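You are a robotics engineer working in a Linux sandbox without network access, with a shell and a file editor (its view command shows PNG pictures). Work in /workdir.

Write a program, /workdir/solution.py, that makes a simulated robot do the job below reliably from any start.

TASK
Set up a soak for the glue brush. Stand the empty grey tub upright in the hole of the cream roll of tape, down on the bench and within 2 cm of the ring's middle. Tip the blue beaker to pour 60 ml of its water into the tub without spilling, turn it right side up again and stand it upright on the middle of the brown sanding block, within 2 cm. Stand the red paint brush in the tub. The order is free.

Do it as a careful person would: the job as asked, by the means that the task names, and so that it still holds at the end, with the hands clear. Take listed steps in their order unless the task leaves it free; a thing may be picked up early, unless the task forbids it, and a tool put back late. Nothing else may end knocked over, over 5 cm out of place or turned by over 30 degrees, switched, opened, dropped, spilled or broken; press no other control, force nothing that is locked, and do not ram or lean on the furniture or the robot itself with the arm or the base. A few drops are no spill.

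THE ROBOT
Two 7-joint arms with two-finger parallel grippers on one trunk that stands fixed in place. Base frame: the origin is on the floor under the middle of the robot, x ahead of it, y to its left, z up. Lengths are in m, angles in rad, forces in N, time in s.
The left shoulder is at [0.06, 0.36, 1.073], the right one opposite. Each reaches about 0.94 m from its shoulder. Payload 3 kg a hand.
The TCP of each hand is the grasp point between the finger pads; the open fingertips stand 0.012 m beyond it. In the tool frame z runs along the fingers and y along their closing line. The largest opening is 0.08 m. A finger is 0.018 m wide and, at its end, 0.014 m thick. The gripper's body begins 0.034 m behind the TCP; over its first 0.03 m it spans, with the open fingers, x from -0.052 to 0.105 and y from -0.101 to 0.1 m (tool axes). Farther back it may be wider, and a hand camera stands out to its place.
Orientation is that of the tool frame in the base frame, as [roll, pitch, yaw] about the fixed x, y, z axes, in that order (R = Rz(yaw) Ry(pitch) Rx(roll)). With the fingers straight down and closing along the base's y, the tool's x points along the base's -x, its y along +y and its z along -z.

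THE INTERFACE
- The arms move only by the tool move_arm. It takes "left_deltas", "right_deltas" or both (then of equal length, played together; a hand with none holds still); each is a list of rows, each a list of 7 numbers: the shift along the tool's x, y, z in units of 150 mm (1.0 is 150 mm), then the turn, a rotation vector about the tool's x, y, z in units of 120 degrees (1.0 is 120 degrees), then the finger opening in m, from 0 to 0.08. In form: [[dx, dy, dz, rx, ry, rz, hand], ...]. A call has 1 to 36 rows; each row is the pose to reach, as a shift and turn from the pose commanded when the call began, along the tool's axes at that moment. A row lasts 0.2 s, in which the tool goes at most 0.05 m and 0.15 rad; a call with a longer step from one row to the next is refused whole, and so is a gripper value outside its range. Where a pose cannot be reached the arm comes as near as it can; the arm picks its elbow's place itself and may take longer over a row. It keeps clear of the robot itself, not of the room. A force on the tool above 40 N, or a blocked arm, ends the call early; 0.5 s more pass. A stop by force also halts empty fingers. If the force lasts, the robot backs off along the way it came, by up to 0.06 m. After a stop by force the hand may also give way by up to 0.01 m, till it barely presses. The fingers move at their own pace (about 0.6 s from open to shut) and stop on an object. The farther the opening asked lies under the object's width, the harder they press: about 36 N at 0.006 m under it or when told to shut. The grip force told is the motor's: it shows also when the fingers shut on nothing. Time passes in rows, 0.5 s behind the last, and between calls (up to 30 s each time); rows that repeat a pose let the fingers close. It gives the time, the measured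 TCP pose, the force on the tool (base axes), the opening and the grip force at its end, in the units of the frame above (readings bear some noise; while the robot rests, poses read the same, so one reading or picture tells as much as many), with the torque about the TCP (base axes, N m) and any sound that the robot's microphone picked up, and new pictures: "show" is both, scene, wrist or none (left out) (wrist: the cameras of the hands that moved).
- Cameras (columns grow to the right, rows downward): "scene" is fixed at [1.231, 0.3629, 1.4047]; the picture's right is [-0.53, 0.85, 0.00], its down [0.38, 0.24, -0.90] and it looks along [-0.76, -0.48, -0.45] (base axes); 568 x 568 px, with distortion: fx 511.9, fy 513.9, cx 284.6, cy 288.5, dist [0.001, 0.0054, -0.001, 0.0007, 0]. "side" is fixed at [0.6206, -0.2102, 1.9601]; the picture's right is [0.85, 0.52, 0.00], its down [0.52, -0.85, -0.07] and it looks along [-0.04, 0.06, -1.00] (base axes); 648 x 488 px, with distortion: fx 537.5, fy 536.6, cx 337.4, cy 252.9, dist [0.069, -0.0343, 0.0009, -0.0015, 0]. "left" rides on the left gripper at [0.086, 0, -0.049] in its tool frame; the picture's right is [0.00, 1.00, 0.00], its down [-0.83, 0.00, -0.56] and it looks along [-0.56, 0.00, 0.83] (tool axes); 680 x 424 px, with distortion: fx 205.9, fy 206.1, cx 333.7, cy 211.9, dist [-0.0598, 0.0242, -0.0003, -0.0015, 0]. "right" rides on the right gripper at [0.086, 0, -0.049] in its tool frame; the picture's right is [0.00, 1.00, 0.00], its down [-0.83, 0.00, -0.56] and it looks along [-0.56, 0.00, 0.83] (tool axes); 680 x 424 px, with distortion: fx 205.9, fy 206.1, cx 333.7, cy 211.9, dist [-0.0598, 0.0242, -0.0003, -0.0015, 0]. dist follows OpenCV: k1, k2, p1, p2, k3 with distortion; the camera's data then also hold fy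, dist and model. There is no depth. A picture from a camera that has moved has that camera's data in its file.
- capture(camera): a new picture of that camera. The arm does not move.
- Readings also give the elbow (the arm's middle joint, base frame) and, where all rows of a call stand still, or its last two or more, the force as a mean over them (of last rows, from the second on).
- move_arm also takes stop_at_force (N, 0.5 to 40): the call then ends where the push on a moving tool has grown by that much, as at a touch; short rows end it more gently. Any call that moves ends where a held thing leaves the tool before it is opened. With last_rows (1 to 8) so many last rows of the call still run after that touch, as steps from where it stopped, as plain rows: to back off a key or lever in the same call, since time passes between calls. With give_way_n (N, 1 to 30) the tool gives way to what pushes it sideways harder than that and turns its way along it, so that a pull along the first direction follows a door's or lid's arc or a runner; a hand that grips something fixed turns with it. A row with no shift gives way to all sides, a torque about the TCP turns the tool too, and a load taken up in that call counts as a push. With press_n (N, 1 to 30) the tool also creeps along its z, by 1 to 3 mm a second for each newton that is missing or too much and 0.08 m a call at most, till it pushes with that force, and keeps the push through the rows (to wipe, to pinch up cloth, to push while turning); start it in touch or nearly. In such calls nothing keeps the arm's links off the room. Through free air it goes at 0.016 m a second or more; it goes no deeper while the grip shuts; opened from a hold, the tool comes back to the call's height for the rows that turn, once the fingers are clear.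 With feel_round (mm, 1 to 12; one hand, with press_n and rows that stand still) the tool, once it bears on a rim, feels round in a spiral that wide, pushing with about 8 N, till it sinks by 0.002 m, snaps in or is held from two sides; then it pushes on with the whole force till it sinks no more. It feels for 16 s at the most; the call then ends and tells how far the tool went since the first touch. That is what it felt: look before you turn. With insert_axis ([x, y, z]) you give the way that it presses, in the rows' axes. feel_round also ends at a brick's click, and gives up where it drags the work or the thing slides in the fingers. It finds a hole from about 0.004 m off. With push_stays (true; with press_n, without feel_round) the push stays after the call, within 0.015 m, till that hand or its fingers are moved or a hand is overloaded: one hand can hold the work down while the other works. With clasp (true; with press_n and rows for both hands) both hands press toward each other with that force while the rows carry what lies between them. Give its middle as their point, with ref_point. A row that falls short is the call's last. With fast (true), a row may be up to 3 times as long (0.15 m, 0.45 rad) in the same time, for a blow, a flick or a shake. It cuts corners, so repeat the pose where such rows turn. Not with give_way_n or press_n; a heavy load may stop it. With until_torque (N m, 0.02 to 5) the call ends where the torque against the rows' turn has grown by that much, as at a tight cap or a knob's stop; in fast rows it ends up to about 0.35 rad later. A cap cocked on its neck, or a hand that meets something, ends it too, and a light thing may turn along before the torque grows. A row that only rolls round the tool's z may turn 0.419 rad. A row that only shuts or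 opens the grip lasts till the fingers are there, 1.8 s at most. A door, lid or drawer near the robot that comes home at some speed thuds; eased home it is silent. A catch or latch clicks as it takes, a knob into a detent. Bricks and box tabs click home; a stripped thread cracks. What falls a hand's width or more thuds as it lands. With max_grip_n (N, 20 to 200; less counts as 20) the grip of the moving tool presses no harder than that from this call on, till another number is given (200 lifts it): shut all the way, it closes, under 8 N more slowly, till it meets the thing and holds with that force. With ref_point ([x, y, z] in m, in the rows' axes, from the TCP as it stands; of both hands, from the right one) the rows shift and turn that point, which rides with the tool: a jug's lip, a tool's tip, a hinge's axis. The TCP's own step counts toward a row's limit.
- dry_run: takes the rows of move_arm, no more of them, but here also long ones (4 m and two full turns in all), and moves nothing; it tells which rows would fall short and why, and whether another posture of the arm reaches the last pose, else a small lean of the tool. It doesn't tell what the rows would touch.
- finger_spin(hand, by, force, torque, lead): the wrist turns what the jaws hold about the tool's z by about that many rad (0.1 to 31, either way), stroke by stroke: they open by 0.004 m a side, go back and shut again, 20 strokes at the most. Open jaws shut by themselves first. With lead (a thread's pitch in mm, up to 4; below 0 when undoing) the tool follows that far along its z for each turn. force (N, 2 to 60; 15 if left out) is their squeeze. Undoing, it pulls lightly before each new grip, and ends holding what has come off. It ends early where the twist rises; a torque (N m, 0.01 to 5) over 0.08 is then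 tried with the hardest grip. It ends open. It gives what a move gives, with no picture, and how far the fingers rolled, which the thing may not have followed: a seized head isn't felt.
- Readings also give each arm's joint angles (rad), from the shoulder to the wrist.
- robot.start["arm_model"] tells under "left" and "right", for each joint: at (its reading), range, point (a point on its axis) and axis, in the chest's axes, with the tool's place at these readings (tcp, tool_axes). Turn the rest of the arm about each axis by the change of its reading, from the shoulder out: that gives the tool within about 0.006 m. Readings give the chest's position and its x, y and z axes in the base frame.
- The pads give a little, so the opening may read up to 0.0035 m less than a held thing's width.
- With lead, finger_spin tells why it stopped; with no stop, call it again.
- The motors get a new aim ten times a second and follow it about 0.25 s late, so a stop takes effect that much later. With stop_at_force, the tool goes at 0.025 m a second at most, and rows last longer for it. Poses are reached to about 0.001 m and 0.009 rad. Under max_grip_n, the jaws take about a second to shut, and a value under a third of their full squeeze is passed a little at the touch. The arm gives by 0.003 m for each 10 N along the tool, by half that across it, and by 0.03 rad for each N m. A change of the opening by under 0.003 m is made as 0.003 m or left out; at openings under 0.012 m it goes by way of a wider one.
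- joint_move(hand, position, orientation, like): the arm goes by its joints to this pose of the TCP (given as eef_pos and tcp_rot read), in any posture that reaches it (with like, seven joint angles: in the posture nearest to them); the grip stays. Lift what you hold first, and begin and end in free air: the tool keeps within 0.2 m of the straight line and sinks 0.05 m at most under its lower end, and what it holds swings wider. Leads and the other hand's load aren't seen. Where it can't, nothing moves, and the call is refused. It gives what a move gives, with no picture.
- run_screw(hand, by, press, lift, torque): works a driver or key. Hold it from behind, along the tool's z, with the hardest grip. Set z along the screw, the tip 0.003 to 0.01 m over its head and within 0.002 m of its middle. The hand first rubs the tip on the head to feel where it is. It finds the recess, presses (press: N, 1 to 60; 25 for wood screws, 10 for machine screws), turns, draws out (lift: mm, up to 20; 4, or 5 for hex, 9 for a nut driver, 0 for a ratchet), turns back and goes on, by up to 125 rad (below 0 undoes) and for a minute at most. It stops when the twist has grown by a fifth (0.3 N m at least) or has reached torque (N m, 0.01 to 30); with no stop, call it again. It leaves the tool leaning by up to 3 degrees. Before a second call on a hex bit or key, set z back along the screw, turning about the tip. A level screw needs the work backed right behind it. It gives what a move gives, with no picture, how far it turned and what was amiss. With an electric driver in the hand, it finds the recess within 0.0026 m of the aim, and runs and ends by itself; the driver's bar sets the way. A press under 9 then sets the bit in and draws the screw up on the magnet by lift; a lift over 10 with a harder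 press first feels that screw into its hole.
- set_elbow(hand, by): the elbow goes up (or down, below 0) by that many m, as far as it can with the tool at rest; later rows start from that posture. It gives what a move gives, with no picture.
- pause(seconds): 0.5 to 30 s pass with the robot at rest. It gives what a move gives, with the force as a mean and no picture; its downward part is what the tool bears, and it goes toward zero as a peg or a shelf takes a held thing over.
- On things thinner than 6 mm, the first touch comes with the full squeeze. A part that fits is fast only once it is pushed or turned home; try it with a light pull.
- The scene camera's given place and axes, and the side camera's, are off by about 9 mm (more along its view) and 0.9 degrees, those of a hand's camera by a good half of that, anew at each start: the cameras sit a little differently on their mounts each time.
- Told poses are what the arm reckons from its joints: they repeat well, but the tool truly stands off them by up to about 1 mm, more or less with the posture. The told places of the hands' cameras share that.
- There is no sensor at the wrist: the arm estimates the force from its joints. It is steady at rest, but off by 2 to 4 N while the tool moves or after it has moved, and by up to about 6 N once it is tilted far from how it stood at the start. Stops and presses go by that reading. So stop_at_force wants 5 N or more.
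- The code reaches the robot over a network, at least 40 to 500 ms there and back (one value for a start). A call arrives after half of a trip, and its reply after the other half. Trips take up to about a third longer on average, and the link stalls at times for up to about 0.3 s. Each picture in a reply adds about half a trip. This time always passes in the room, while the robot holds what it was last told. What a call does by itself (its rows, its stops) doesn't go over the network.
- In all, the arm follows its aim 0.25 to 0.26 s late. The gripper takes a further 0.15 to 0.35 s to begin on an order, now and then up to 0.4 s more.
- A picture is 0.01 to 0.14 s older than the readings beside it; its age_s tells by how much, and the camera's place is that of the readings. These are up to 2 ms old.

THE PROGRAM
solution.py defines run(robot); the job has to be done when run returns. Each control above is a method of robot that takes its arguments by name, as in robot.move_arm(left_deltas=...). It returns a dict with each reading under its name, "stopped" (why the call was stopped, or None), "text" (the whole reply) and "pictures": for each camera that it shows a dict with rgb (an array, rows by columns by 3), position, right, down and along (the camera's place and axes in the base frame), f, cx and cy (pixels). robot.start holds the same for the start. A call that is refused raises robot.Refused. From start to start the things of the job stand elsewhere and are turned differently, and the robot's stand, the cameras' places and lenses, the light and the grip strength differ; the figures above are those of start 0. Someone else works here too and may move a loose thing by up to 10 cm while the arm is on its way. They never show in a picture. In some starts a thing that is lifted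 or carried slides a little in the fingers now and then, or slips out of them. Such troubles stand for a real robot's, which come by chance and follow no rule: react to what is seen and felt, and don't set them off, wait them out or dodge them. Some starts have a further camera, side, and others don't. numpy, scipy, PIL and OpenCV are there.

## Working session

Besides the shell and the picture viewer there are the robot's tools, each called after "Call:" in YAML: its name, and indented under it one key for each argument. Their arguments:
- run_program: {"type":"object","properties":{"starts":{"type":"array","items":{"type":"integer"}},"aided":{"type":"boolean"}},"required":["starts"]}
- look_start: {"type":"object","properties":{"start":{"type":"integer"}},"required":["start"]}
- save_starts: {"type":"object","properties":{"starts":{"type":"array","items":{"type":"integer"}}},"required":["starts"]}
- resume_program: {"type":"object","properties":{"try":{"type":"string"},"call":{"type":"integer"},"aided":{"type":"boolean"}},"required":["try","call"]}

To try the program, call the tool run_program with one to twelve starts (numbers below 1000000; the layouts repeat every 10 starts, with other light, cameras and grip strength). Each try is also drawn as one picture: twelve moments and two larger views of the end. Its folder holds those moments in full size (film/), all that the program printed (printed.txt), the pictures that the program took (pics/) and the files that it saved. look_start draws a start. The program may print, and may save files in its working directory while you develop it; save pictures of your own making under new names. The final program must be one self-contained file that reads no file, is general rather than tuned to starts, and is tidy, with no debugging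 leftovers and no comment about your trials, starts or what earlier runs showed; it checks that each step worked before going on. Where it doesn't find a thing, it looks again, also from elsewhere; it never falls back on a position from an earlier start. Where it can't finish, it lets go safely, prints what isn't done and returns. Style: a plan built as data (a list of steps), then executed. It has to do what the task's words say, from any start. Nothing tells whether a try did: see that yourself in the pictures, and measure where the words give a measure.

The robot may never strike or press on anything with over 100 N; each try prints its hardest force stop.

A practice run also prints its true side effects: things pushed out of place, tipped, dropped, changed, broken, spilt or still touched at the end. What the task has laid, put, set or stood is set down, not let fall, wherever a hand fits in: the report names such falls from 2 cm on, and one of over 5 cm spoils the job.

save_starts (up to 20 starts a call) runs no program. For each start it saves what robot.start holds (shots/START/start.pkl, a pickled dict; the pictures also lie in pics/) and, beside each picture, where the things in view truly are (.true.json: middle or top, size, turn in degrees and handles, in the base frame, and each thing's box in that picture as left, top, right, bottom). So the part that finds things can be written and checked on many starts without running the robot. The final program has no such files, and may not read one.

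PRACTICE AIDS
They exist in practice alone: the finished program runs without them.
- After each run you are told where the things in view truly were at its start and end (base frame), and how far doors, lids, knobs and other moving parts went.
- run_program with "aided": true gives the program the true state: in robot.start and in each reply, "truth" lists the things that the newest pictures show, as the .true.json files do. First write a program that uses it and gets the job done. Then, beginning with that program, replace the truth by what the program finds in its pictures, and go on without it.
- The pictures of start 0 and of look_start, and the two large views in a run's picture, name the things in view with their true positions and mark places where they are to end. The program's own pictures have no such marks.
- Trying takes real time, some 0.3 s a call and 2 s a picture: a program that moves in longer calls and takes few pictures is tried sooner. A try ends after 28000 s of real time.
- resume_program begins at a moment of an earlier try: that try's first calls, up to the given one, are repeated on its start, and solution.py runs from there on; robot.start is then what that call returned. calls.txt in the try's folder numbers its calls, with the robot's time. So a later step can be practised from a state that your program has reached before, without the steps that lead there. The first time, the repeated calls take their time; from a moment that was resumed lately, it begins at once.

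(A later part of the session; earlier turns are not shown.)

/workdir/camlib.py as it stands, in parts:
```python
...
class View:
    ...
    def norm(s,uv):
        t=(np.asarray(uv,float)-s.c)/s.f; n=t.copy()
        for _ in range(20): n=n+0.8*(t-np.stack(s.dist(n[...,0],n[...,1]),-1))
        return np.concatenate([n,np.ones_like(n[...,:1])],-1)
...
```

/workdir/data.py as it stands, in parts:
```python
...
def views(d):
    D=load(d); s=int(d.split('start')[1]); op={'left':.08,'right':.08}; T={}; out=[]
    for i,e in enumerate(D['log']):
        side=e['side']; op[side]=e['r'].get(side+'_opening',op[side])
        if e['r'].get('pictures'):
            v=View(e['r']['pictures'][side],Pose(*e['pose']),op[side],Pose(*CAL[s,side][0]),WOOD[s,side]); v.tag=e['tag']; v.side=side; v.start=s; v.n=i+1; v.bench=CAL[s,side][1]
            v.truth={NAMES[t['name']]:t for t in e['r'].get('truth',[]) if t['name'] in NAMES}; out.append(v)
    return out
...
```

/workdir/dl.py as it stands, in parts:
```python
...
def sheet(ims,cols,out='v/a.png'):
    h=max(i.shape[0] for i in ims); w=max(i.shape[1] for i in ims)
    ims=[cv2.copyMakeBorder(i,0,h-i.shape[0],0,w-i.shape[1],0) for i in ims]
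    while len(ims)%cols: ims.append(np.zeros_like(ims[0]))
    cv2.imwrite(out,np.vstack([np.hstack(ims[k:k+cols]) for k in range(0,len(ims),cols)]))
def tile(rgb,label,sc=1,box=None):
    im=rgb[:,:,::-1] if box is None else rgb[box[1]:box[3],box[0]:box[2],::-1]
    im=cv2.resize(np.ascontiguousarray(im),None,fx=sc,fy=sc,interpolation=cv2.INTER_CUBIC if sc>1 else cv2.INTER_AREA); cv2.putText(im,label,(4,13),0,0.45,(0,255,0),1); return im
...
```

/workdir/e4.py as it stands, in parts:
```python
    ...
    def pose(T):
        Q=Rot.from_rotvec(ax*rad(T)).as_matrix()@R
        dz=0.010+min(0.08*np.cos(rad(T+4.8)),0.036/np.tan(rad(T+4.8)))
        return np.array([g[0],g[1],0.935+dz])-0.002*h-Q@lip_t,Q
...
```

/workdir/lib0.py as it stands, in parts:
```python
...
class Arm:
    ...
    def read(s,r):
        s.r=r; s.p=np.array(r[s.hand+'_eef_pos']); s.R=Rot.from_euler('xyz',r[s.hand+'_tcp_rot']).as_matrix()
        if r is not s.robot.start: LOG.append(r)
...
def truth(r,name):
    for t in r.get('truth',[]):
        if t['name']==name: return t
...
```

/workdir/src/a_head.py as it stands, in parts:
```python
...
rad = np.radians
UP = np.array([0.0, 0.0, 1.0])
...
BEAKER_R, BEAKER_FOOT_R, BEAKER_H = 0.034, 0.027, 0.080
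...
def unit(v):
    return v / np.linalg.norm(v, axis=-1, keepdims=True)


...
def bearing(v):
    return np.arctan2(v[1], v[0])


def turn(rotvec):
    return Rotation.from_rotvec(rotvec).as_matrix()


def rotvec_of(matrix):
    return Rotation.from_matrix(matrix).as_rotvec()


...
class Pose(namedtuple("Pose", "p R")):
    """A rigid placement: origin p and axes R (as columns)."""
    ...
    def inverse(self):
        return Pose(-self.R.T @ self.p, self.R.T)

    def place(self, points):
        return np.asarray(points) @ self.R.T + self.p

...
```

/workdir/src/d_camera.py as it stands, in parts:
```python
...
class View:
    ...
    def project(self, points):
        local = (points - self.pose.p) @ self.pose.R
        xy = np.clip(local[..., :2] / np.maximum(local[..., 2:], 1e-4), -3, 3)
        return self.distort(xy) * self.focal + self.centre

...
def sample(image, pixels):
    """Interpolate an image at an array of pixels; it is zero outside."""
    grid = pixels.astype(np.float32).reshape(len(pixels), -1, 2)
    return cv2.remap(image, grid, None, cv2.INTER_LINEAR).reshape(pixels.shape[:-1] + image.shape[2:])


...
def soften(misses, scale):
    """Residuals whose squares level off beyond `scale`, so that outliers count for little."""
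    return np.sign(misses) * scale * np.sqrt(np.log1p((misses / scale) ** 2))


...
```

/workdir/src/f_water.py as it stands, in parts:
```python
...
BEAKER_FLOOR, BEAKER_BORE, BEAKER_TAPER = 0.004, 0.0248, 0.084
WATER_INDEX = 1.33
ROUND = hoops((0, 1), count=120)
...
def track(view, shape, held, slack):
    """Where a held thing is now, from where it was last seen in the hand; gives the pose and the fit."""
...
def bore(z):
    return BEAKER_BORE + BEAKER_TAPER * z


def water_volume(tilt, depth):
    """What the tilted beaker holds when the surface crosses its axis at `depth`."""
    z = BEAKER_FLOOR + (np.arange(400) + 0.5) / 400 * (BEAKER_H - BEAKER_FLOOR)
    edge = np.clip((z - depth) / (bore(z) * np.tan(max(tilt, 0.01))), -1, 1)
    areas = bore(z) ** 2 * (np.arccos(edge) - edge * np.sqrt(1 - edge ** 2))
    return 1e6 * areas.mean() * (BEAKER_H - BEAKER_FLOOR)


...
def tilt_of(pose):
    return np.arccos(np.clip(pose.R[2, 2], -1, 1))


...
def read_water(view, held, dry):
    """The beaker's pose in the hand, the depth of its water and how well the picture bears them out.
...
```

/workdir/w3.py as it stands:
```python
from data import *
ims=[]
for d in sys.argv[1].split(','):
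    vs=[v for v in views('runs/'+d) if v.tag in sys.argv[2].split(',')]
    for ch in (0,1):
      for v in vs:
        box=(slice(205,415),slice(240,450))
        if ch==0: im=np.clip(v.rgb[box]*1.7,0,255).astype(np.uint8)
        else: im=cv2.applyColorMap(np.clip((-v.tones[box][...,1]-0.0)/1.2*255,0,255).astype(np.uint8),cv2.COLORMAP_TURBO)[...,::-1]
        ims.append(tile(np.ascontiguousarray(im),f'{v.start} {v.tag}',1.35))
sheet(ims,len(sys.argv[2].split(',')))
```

View /workdir/v/a.png

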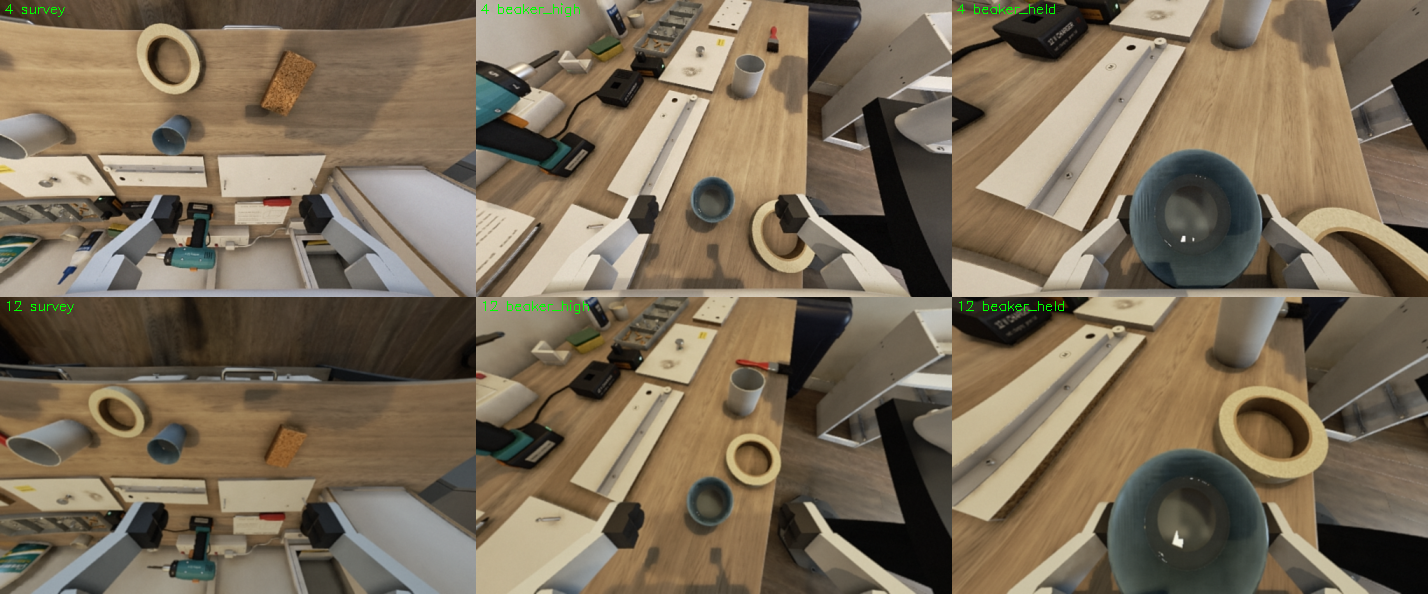

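View /workdir/runs/012_start12/film.png

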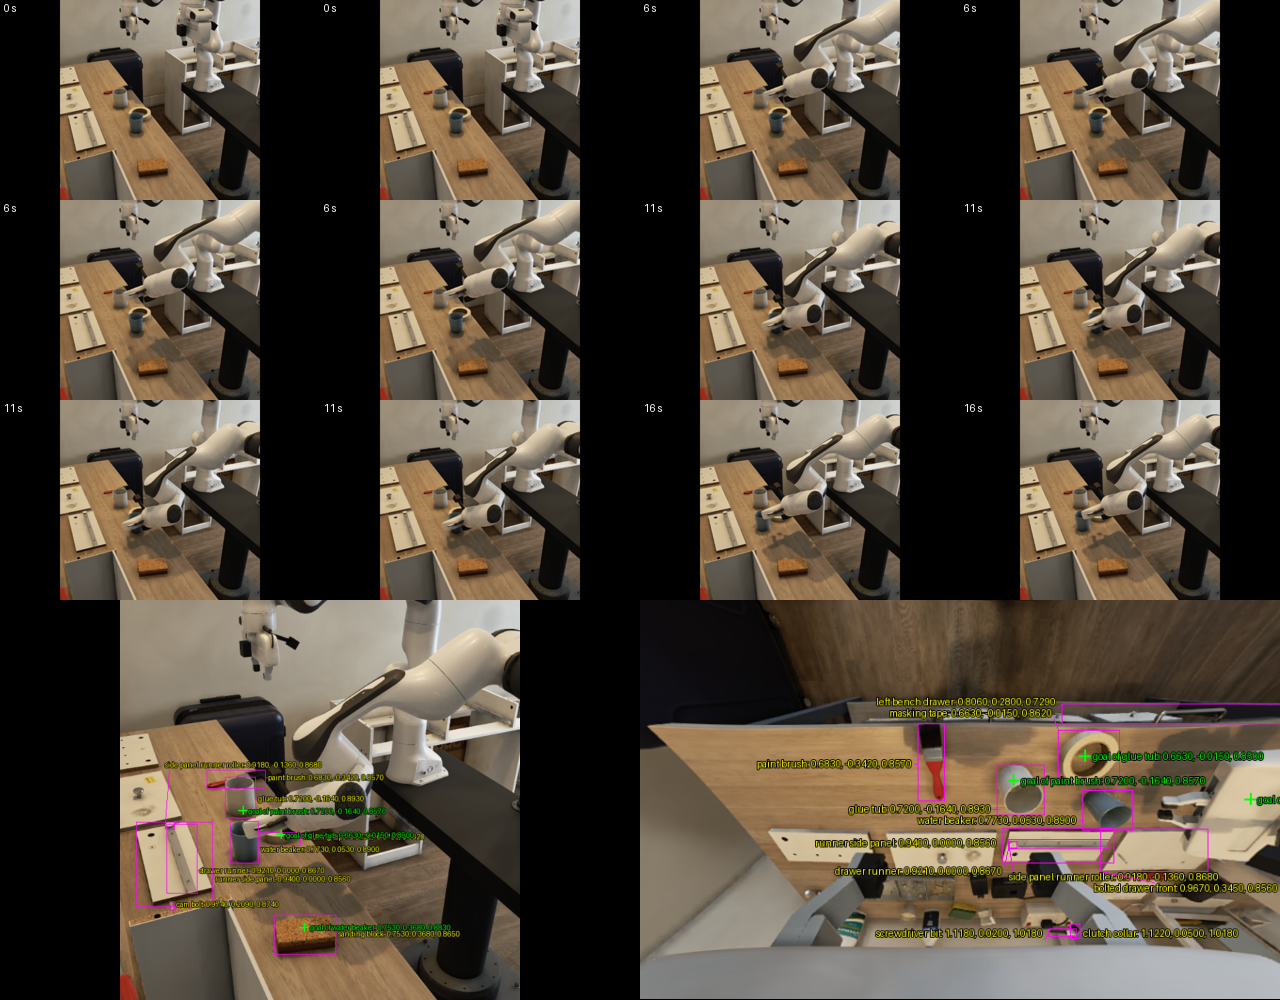

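```bash
cd /workdir && cat > w6.py <<'E'
import os; os.environ['SRC']='a_head d_camera e_find f_water'
from data import *
for d in sorted(sum([glob.glob('runs/'+a) for a in sys.argv[1:]],[])):
    held=None
    for v in views(d):
        if v.tag in('beaker_held','beaker_lift','up0','up1'):
            t=v.truth['beaker']
            if held is None:
                held=v.tool.inverse()@Pose(np.array(t['centre'])-UP*0.04,turn(UP*bearing(v.tool.R[:,2]))); h0=held
            t0=time.time(); held,r=track(v,SHAPES['beaker'],held,0.001)
            dry=np.ones(120)
            held,depth,ev=read_water(v,held,dry); B=v.tool@held
            res,w,x=sys.modules["data"].RES
            print(v.start,v.tag.ljust(12),'sup %.2f'%r.support,'mouth',(held.place(UP*.08)-h0.place(UP*.08))*1000,'turn',np.degrees(rotvec_of(held.R@h0.R.T))[:2],'tilt %.1f/%d'%(np.degrees(tilt_of(B)),t['tilt']),'d %.1f V %.1f'%(depth*1000,water_volume(tilt_of(B),depth)),ev,'res',(res*w).sum(1)/w.sum(1))
E
python3 w6.py 012_start3 012_start8; python3 w3.py 012_start3,012_start8 t64,up1; python3 -c "
import cv2; im=cv2.imread('v/a.png'); cv2.imwrite('v/a.png',cv2.resize(im,None,fx=1,fy=1))"; sed -i "s/^sheet(ims,len(sys.argv\[2\].split(',')))/sheet(ims,len(vs))/" w3.py;  python3 w3.py 012_start3,012_start8 t70,up1
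```

```text
3 beaker_held  sup 0.90 mouth [ 0.54 -1.86 -0.35] turn [0.25 0.35] tilt 0.4/0 d 43.7 V 89.8 [0.53 0.48] res [0.14 0.14]
3 beaker_lift  sup 0.87 mouth [ 0.82 -1.63  0.05] turn [0.41 0.19] tilt 0.2/0 d 43.5 V 89.2 [0.54 0.47] res [0.12 0.12]
3 up0          sup 0.93 mouth [ 0.2  -0.92 -0.65] turn [-0.51  0.58] tilt 0.4/0 d 43.8 V 89.9 [0.57 0.51] res [0.07 0.4 ]
3 up1          sup 0.89 mouth [-0.02 -1.1  -0.65] turn [-1.01  0.82] tilt 0.8/0 d 20.5 V 34.7 [0.3  0.46] res [-0.48  0.5 ]
3 up1          sup 0.88 mouth [-0.19 -1.08 -0.85] turn [-0.94  0.84] tilt 0.8/0 d 20.7 V 34.9 [0.38 0.46] res [-0.38  0.5 ]
3 up1          sup 0.89 mouth [-0.07 -1.17 -0.71] turn [-1.07  0.94] tilt 0.9/0 d 20.9 V 35.4 [0.47 0.46] res [-0.07  0.47]
3 up1          sup 0.90 mouth [-0.08 -1.16 -0.73] turn [-1.1   0.86] tilt 0.9/0 d 20.5 V 34.6 [0.56 0.47] res [-0.03  0.44]
8 beaker_held  sup 0.93 mouth [ 1.27 -0.13  0.1 ] turn [-0.29  0.1 ] tilt 0.2/0 d 41.9 V 85.1 [0.59 0.46] res [0.01 0.43]
8 beaker_lift  sup 0.85 mouth [ 1.6  -0.39  0.06] turn [-0.35 -0.13] tilt 0.2/0 d 41.4 V 83.9 [0.6 0.5] res [-0.06  0.45]
8 up0          sup 0.96 mouth [ 1.83 -0.28 -0.24] turn [-0.56 -0.05] tilt 0.2/0 d 41.1 V 83.2 [0.59 0.47] res [-0.08  0.42]
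8 up1          sup 0.96 mouth [ 1.17 -0.27 -0.32] turn [-0.57  0.43] tilt 0.3/0 d 22.4 V 38.9 [0.36 0.39] res [-0.06  0.53]
8 up1          sup 0.96 mouth [ 1.1  -0.27 -0.38] turn [-0.48  0.22] tilt 0.1/0 d 21.4 V 36.5 [0.39 0.44] res [-0.13  0.47]
8 up1          sup 0.95 mouth [ 1.12 -0.36 -0.36] turn [-0.39  0.15] tilt 0.1/0 d 18.0 V 29.1 [0.4  0.46] res [-0.27  0.44]
8 up1          sup 0.94 mouth [ 1.15 -0.36 -0.37] turn [-0.63  0.15] tilt 0.0/0 d 19.6 V 32.7 [0.56 0.43] res [0.01 0.31]
```

View /workdir/v/a.png

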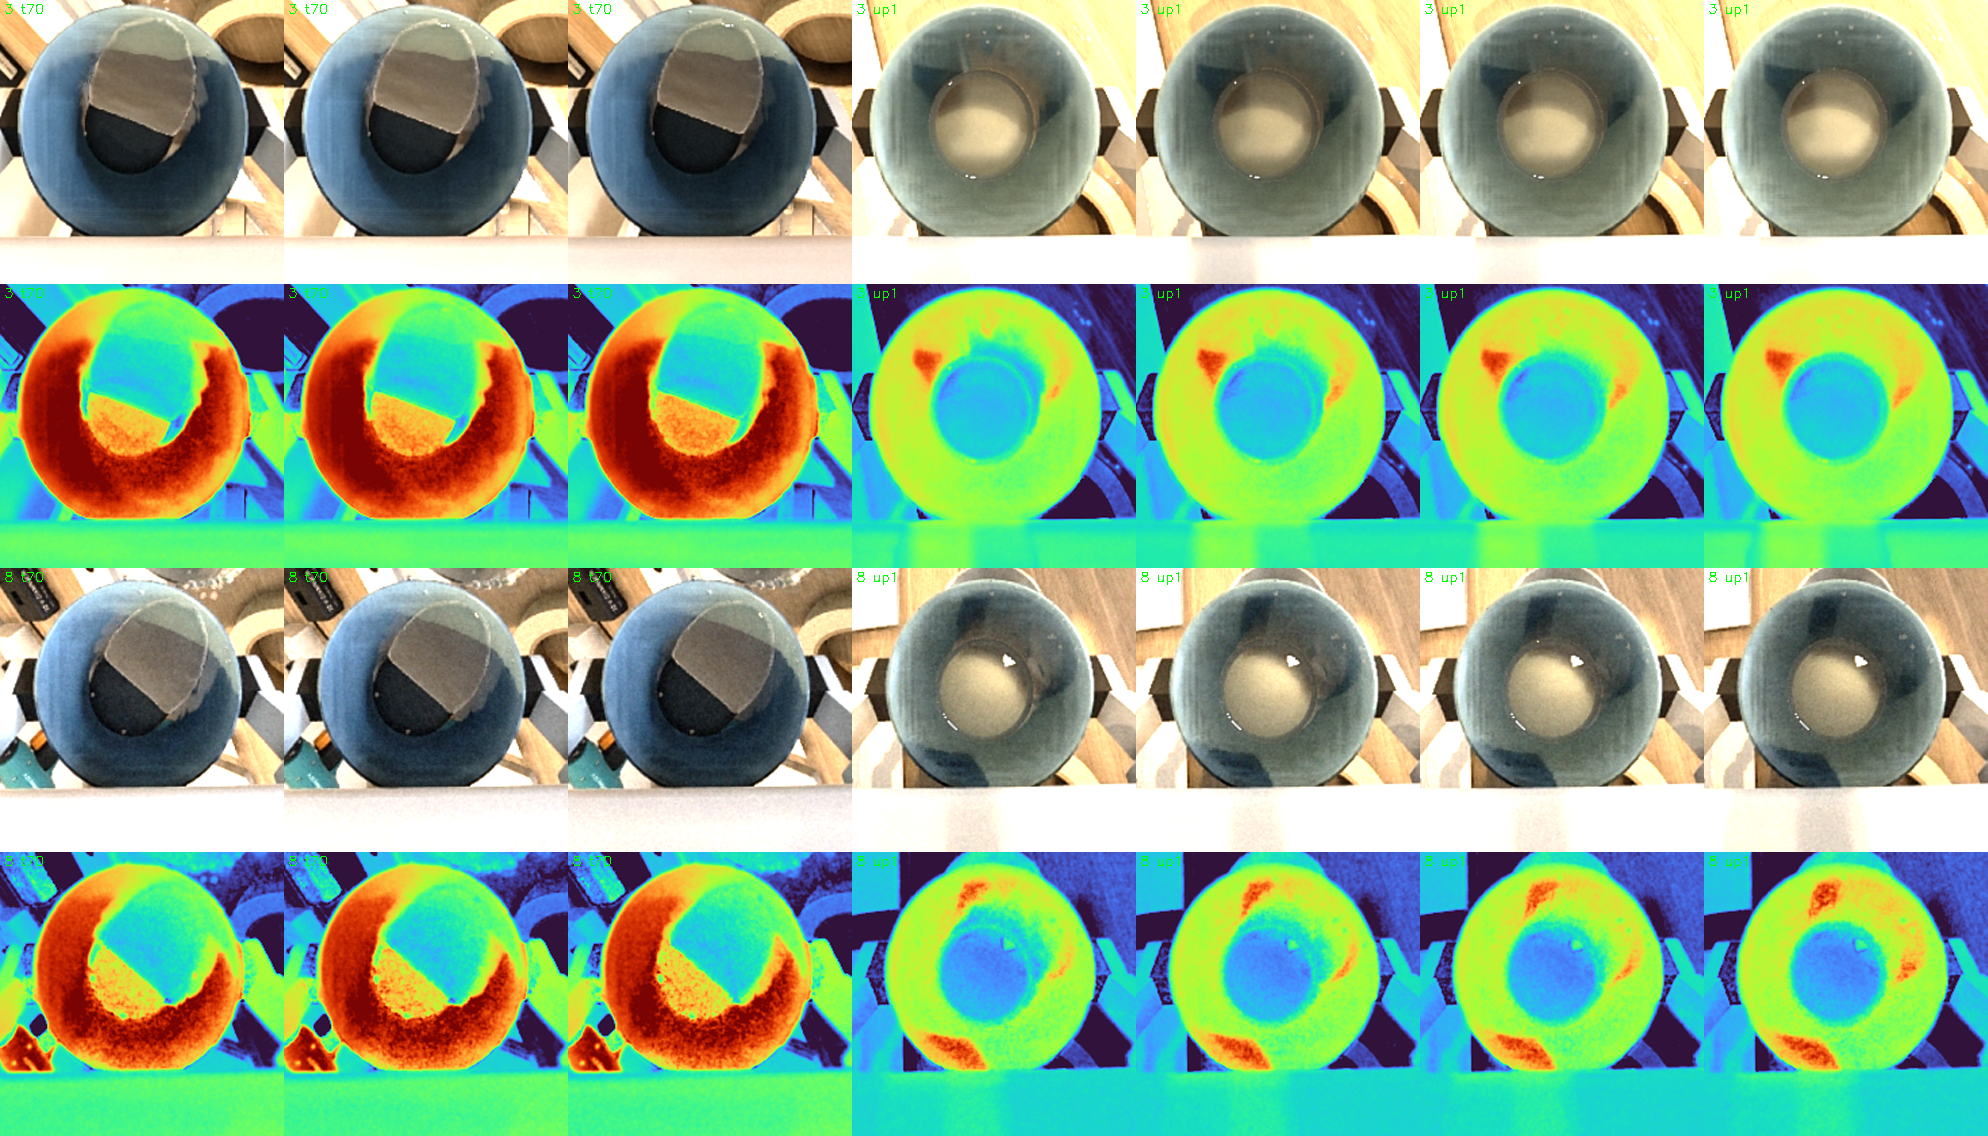

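```bash
cd /workdir && python3 - <<'E'
s=open('src/f_water.py').read()
i=s.index('def water_volume'); 
s=s[:i]+'''def water_volume(tilt, mark):
    """What the tilted beaker holds when the water reaches up to `mark` on its low side."""
    z = BEAKER_FLOOR + (np.arange(400) + 0.5) / 400 * (BEAKER_H - BEAKER_FLOOR)
    edge = np.clip(((z - mark) / np.tan(max(tilt, 0.01)) + bore(mark)) / bore(z), -1, 1)
    areas = bore(z) ** 2 * (np.arccos(edge) - edge * np.sqrt(1 - edge ** 2))
    return 1e6 * areas.mean() * (BEAKER_H - BEAKER_FLOOR)


def tilt_retaining(volume):
    """The tilt at which this much water just reaches the lip."""
    return brentq(lambda tilt: water_volume(tilt, BEAKER_H) - np.clip(volume, 1, 150), rad(5), rad(89))


def tilt_of(pose):
    return np.arccos(np.clip(pose.R[2, 2], -1, 1))


def water_edges(view, beaker, mark):
    """Pixels of the water's outline and of the floor's edge, and which of the latter lie dry."""
    up = beaker.R[2]
    lean = np.hypot(*up[:2]) + 1e-9
    surface = mark * up[2] - bore(mark) * lean
    z = (surface - BEAKER_BORE * ROUND @ up) / np.maximum(up[2] + BEAKER_TAPER * ROUND @ up, 1e-3)
    z = np.clip(z, BEAKER_FLOOR, BEAKER_H)[:, None]
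    floor = ROUND * bore(BEAKER_FLOOR) + UP * BEAKER_FLOOR
    depth = surface - floor @ up
    line = ROUND * bore(z) + UP * z + np.minimum(depth, 0)[:, None] * up * [1, 1, 0] / lean ** 2
    floor, below = beaker.place(floor), np.maximum(depth, 0)
    above = view.pose.p[2] - beaker.p[2] - surface
    aside, share = np.linalg.norm((floor - view.pose.p)[:, :2], axis=1), 1 / WATER_INDEX
    for _ in range(3):
        slant = np.arctan2(aside, above + share * below)
        share = np.cos(slant) / np.sqrt(WATER_INDEX ** 2 - np.sin(slant) ** 2)
    return view.project(np.array([beaker.place(line), floor + UP * ((1 - share) * below)[:, None]])), depth < 0


def read_water(view, held, least=5.0, most=150.0):
    """The beaker's pose in the hand, the ml of water in it, and how well the picture bears them out.

    The wall looks warmer under water and the floor warmer still; where the floor lies dry it is dark.
    """
    mouth = held.place(UP * BEAKER_H)
    signs = cv2.merge([view.tones[..., 1], view.tones[..., 0] / 2, view.tones[..., 1] / 2 - view.tones[..., 0]])

    def turned(x):
        spin = turn([x[2], x[1], 0])
        return Pose(mouth + spin @ (held.p - mouth), spin @ held.R)

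    def edges(x):
        return water_edges(view, view.tool @ turned(x), x[0])

    def volume(x):
        return water_volume(tilt_of(view.tool @ turned(x)), x[0])

    def falls(x, offsets):
        """The edges' pixels and outward normals, and how steeply the telling tone falls along these."""
        pixels, dry = edges(x)
        normals = unit((np.roll(pixels, -1, 1) - np.roll(pixels, 1, 1))[..., ::-1] * [-1, 1] + 1e-9)
        line, nudge = pixels[:, :, None] + normals[:, :, None] * offsets[:, None], 0.7 * normals[:, :, None]
        fall = sample(signs, line - nudge) - sample(signs, line + nudge)
        return pixels, normals, np.where(dry[:, None], [fall[0, ..., 1], fall[1, ..., 2]], fall[..., 0])

    def evidence(x):
        return np.tanh(falls(x, np.zeros(1))[2] / 0.1).mean((1, 2))

    guesses = [[mark, angle, 0] for mark in np.arange(0.012, 0.095, 0.002) for angle in rad(np.arange(-24, 25))]
    x = max((x for x in guesses if least <= volume(x) <= most), key=lambda x: evidence(x).sum() - 0.3 * abs(x[1]))
    offsets = np.arange(-2, 2.1, 0.25)
    for _ in range(3):
        pixels, normals, fall = falls(x, offsets)
        peak = np.maximum(0, fall - 0.6 * fall.max(2, keepdims=True).clip(0)) + 1e-9
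        seen = pixels + normals * (peak @ offsets / peak.sum(2))[..., None]
        weights = np.clip(fall.max(2) / 0.08, 0, 1)
        x = least_squares(lambda x: np.r_[(weights * soften(((edges(x)[0] - seen) * normals).sum(2), 0.4)).ravel(), x[2] / 0.02],
                          x, x_scale=[0.001, 0.01, 0.01], max_nfev=10).x
    global RES; RES=(((edges(x)[0] - seen) * normals).sum(2),weights,x,edges(x))
    return turned([x[0], x[1], 0]), volume(x), evidence(x)


'''
open('src/f_water.py','w').write(s)
E
cat > w6.py <<'E'
import os; os.environ['SRC']='a_head d_camera e_find f_water'
from data import *
ims=[]
for d in sorted(sum([glob.glob('runs/'+a) for a in sys.argv[1].split(',')],[])):
    held=None
    for v in views(d):
        if v.tag in('beaker_held','beaker_lift','up0','up1','t35','t45','t58','t66','t64','t70','t55b','t35b','up2','block_near'):
            t=v.truth['beaker']
            if held is None:
                held=v.tool.inverse()@Pose(np.array(t['centre'])-UP*0.04,turn(UP*bearing(v.tool.R[:,2]))); h0=held
            t0=time.time(); held,r=track(v,SHAPES['beaker'],held,0.001)
            held,V,ev=read_water(v,held); B=v.tool@held
            res,w,x,(px,dry)=sys.modules["data"].RES
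            rm=lambda k,m:(res[k]*w[k]*m).sum()/((w[k]*m).sum()+1e-9)
            print(v.start,v.tag.ljust(12),'%.2f'%r.support,(held.place(UP*.08)-h0.place(UP*.08))*1000,'turn %.1f %.1f'%(np.degrees(rotvec_of(held.R@h0.R.T))[1],np.degrees(x[2])),'tilt %.1f/%d'%(np.degrees(tilt_of(B)),t['tilt']),'m %.1f V %.1f'%(x[0]*1000,V),ev,'res',np.array([rm(0,~dry),rm(0,dry),rm(1,~dry),rm(1,dry)]),'%.1fs'%(time.time()-t0))
            if v.tag in sys.argv[2:]:
                c=px[1].mean(0).round().astype(int)-[65,85]; im=cv2.resize(np.clip(v.rgb[c[1]:c[1]+140,c[0]:c[0]+130]*1.8,0,255).astype(np.uint8),None,fx=3,fy=3,interpolation=cv2.INTER_CUBIC)
                for k in (0,1):
                    for q in px[k][::2]: cv2.circle(im,tuple(np.round(((q-c+.5)*3-.5)*8).astype(int).tolist()),6,[(0,255,0),(255,0,0)][k],-1,cv2.LINE_AA,3)
                ims.append(tile(im,f'{v.start} {v.tag}'))
if ims: sheet(ims,4)
E
python3 w6.py 012_start3,012_start8,008_start0 t45 t55b t58 t66 t70
```

```text
0 beaker_held  0.76 [ 0.18 -1.35 -0.97] turn -0.0 -0.8 tilt 0.0/0 m 47.9 V 99.9 [0.47 0.44] res [0.12 0.   0.26 0.  ] 0.4s
0 beaker_lift  0.86 [ 0.84 -1.64 -0.82] turn -0.4 -0.4 tilt 0.4/0 m 47.1 V 97.8 [0.49 0.46] res [0.11 0.   0.46 0.  ] 0.4s
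0 up0          0.79 [ 2.55 -1.2  -2.48] turn -0.0 1.2 tilt 0.3/2 m 48.5 V 101.0 [0.45 0.48] res [0.21 0.   0.5  0.  ] 0.4s
0 t35          0.89 [ 5.76 -1.05 -3.1 ] turn -0.1 1.5 tilt 35.0/32 m 67.6 V 97.3 [0.6  0.26] res [ 0.25  0.   -0.61  0.  ] 0.4s
0 t58          0.93 [ 4.84 -0.85 -2.22] turn -6.0 -1.6 tilt 63.8/55 m 95.7 V 69.0 [0.28 0.09] res [-0.17 -0.32 -0.35  0.68] 0.4s
0 up1          0.82 [ 6.52 -0.64 -2.2 ] turn 2.3 1.8 tilt 2.3/5 m 43.3 V 85.6 [0.24 0.48] res [-0.24  0.    0.24  0.  ] 0.4s
0 t66          0.82 [ 4.44 -0.77 -2.87] turn 4.4 2.1 tilt 61.6/63 m 84.1 V 56.7 [0.43 0.35] res [-0.16  0.02  0.91  0.22] 0.4s
0 t35b         0.89 [ 5.13 -1.15 -4.19] turn 4.4 1.8 tilt 30.9/32 m 48.6 V 59.7 [0.37 0.48] res [-0.58  0.    0.49  0.  ] 0.4s
0 up2          0.84 [ 6.23 -0.84 -4.58] turn 7.8 -0.1 tilt 7.8/7 m 11.0 V 6.9 [0.44 0.35] res [ 0.09  0.   -0.64  0.  ] 0.4s
0 block_near   0.85 [ 5.98 -2.3  -5.2 ] turn 7.7 0.4 tilt 7.7/7 m 34.6 V 58.4 [0.49 0.43] res [0.12 0.   0.08 0.  ] 0.4s
3 beaker_held  0.90 [ 0.54 -1.86 -0.35] turn 0.3 0.3 tilt 0.3/0 m 44.1 V 90.0 [0.53 0.48] res [0.17 0.   0.14 0.  ] 0.4s
3 beaker_lift  0.86 [ 0.83 -1.65  0.07] turn 0.2 0.4 tilt 0.1/0 m 43.8 V 89.2 [0.54 0.47] res [0.14 0.   0.13 0.  ] 0.4s
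3 up0          0.91 [ 0.2  -0.97 -0.64] turn 0.6 -0.6 tilt 0.3/0 m 44.1 V 90.0 [0.57 0.51] res [0.07 0.   0.4  0.  ] 0.4s
3 t45          0.94 [-0.2  -0.66 -0.26] turn -3.0 -0.8 tilt 47.9/45 m 74.4 V 84.5 [0.78 0.4 ] res [-0.31  0.   -0.07  0.  ] 0.5s
3 t64          0.94 [ 0.41 -0.7   0.59] turn 0.2 -0.3 tilt 63.7/64 m 87.8 V 56.1 [0.4  0.43] res [0.02 0.07 0.9  0.17] 0.3s
3 t64          0.94 [-0.08 -0.73  0.07] turn 0.7 -0.4 tilt 63.3/64 m 83.9 V 52.0 [0.43 0.44] res [ 0.05 -0.07  0.77  0.18] 0.4s
3 t64          0.93 [-0.16 -0.73 -0.01] turn 0.8 -0.3 tilt 63.2/64 m 83.6 V 51.7 [0.53 0.47] res [ 0.19 -0.12  0.65  0.18] 0.4s
3 t64          0.93 [-0.16 -0.73 -0.02] turn 0.7 -0.5 tilt 63.3/64 m 83.7 V 51.7 [0.66 0.53] res [ 0.02 -0.1   0.09  0.2 ] 0.4s
3 t70          0.89 [-0.47 -0.78  0.14] turn 0.6 -0.6 tilt 69.2/70 m 86.2 V 34.8 [0.56 0.57] res [0.38 0.09 0.27 0.36] 0.4s
3 t70          0.88 [-0.46 -0.78  0.16] turn 0.6 -0.7 tilt 69.2/70 m 84.1 V 32.8 [0.56 0.56] res [0.52 0.27 0.27 0.36] 0.4s
3 t70          0.90 [-0.47 -0.78  0.15] turn 0.6 -0.5 tilt 69.2/70 m 84.1 V 32.7 [0.61 0.57] res [0.34 0.28 0.33 0.34] 0.3s
3 t55b         0.95 [-0.08 -0.66 -0.11] turn 0.6 -0.5 tilt 54.6/55 m 56.5 V 32.8 [0.53 0.55] res [-0.98  0.07  0.18  0.31] 0.4s
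3 up1          0.84 [-0.09 -1.05 -0.59] turn 0.6 -1.2 tilt 0.4/0 m 22.0 V 37.0 [0.33 0.45] res [-0.23  0.    0.44  0.  ] 0.4s
3 up1          0.86 [-0.18 -1.   -0.78] turn 0.8 -0.8 tilt 0.5/0 m 21.3 V 35.7 [0.39 0.46] res [-0.31  0.    0.49  0.  ] 0.4s
3 up1          0.87 [-0.11 -1.06 -0.65] turn 0.8 -1.1 tilt 0.6/0 m 21.7 V 36.4 [0.47 0.46] res [0.04 0.   0.43 0.  ] 0.4s
3 up1          0.84 [-0.12 -1.04 -0.66] turn 0.8 -0.9 tilt 0.5/0 m 21.2 V 35.3 [0.56 0.48] res [0.02 0.   0.43 0.  ] 0.4s
8 beaker_held  0.93 [ 1.27 -0.13  0.1 ] turn 0.1 -0.3 tilt 0.1/0 m 42.0 V 84.7 [0.6  0.46] res [0.01 0.   0.44 0.  ] 0.4s
8 beaker_lift  0.85 [ 1.56 -0.36  0.06] turn -0.2 -0.3 tilt 0.2/0 m 41.6 V 83.6 [0.6 0.5] res [-0.04  0.    0.46  0.  ] 0.4s
8 up0          0.95 [ 1.84 -0.25 -0.25] turn -0.0 -0.5 tilt 0.1/0 m 41.2 V 82.6 [0.59 0.47] res [-0.09  0.    0.42  0.  ] 0.4s
8 t45          0.96 [ 0.64 -0.41 -0.07] turn -1.8 1.7 tilt 46.4/45 m 74.0 V 85.8 [0.69 0.53] res [-0.23  0.   -0.34  0.  ] 0.5s
8 t64          0.91 [ 0.49 -0.61  0.58] turn -0.0 -1.1 tilt 63.9/64 m 87.5 V 56.0 [0.54 0.5 ] res [0.05 0.03 0.16 0.07] 0.4s
8 t64          0.93 [ 0.19 -0.6   0.32] turn 0.3 -0.9 tilt 63.7/64 m 84.5 V 52.2 [0.59 0.53] res [-0.06  0.04  0.11  0.08] 0.4s
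8 t64          0.94 [ 0.15 -0.6   0.27] turn 0.3 -0.7 tilt 63.7/64 m 84.5 V 52.1 [0.65 0.53] res [0.04 0.05 0.31 0.1 ] 0.4s
8 t64          0.93 [ 0.05 -0.57  0.22] turn 0.3 -0.6 tilt 63.7/64 m 84.6 V 52.0 [0.72 0.55] res [ 0.19  0.02 -0.12  0.11] 0.4s
8 t70          0.93 [ 0.48 -0.23  0.29] turn 0.3 -0.3 tilt 69.7/70 m 85.8 V 32.8 [0.52 0.53] res [0.29 0.15 0.16 0.35] 0.3s
8 t70          0.94 [ 0.43 -0.21  0.29] turn 0.3 -0.3 tilt 69.7/70 m 86.1 V 33.1 [0.55 0.59] res [ 0.02  0.25 -0.03  0.32] 0.4s
8 t70          0.93 [ 0.43 -0.24  0.28] turn 0.2 -0.3 tilt 69.8/70 m 86.0 V 33.0 [0.61 0.61] res [0.46 0.2  0.36 0.31] 0.4s
8 t55b         0.92 [ 0.74 -0.37  0.39] turn 0.4 -0.4 tilt 55.2/55 m 56.3 V 31.4 [0.66 0.58] res [-0.66  0.13  0.13  0.23] 0.5s
8 up1          0.95 [ 1.11 -0.21 -0.39] turn 0.5 -0.4 tilt 0.5/0 m 22.4 V 38.3 [0.36 0.4 ] res [-0.12  0.    0.52  0.  ] 0.5s
8 up1          0.96 [ 1.11 -0.22 -0.41] turn 0.2 -0.4 tilt 0.3/0 m 21.6 V 36.4 [0.39 0.44] res [-0.11  0.    0.46  0.  ] 0.5s
8 up1          0.96 [ 1.14 -0.33 -0.38] turn 0.2 -0.3 tilt 0.3/0 m 18.3 V 29.1 [0.41 0.46] res [-0.26  0.    0.43  0.  ] 0.5s
8 up1          0.96 [ 1.16 -0.33 -0.38] turn 0.1 -0.5 tilt 0.3/0 m 19.8 V 32.4 [0.56 0.43] res [0.03 0.   0.34 0.  ] 0.4s
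```

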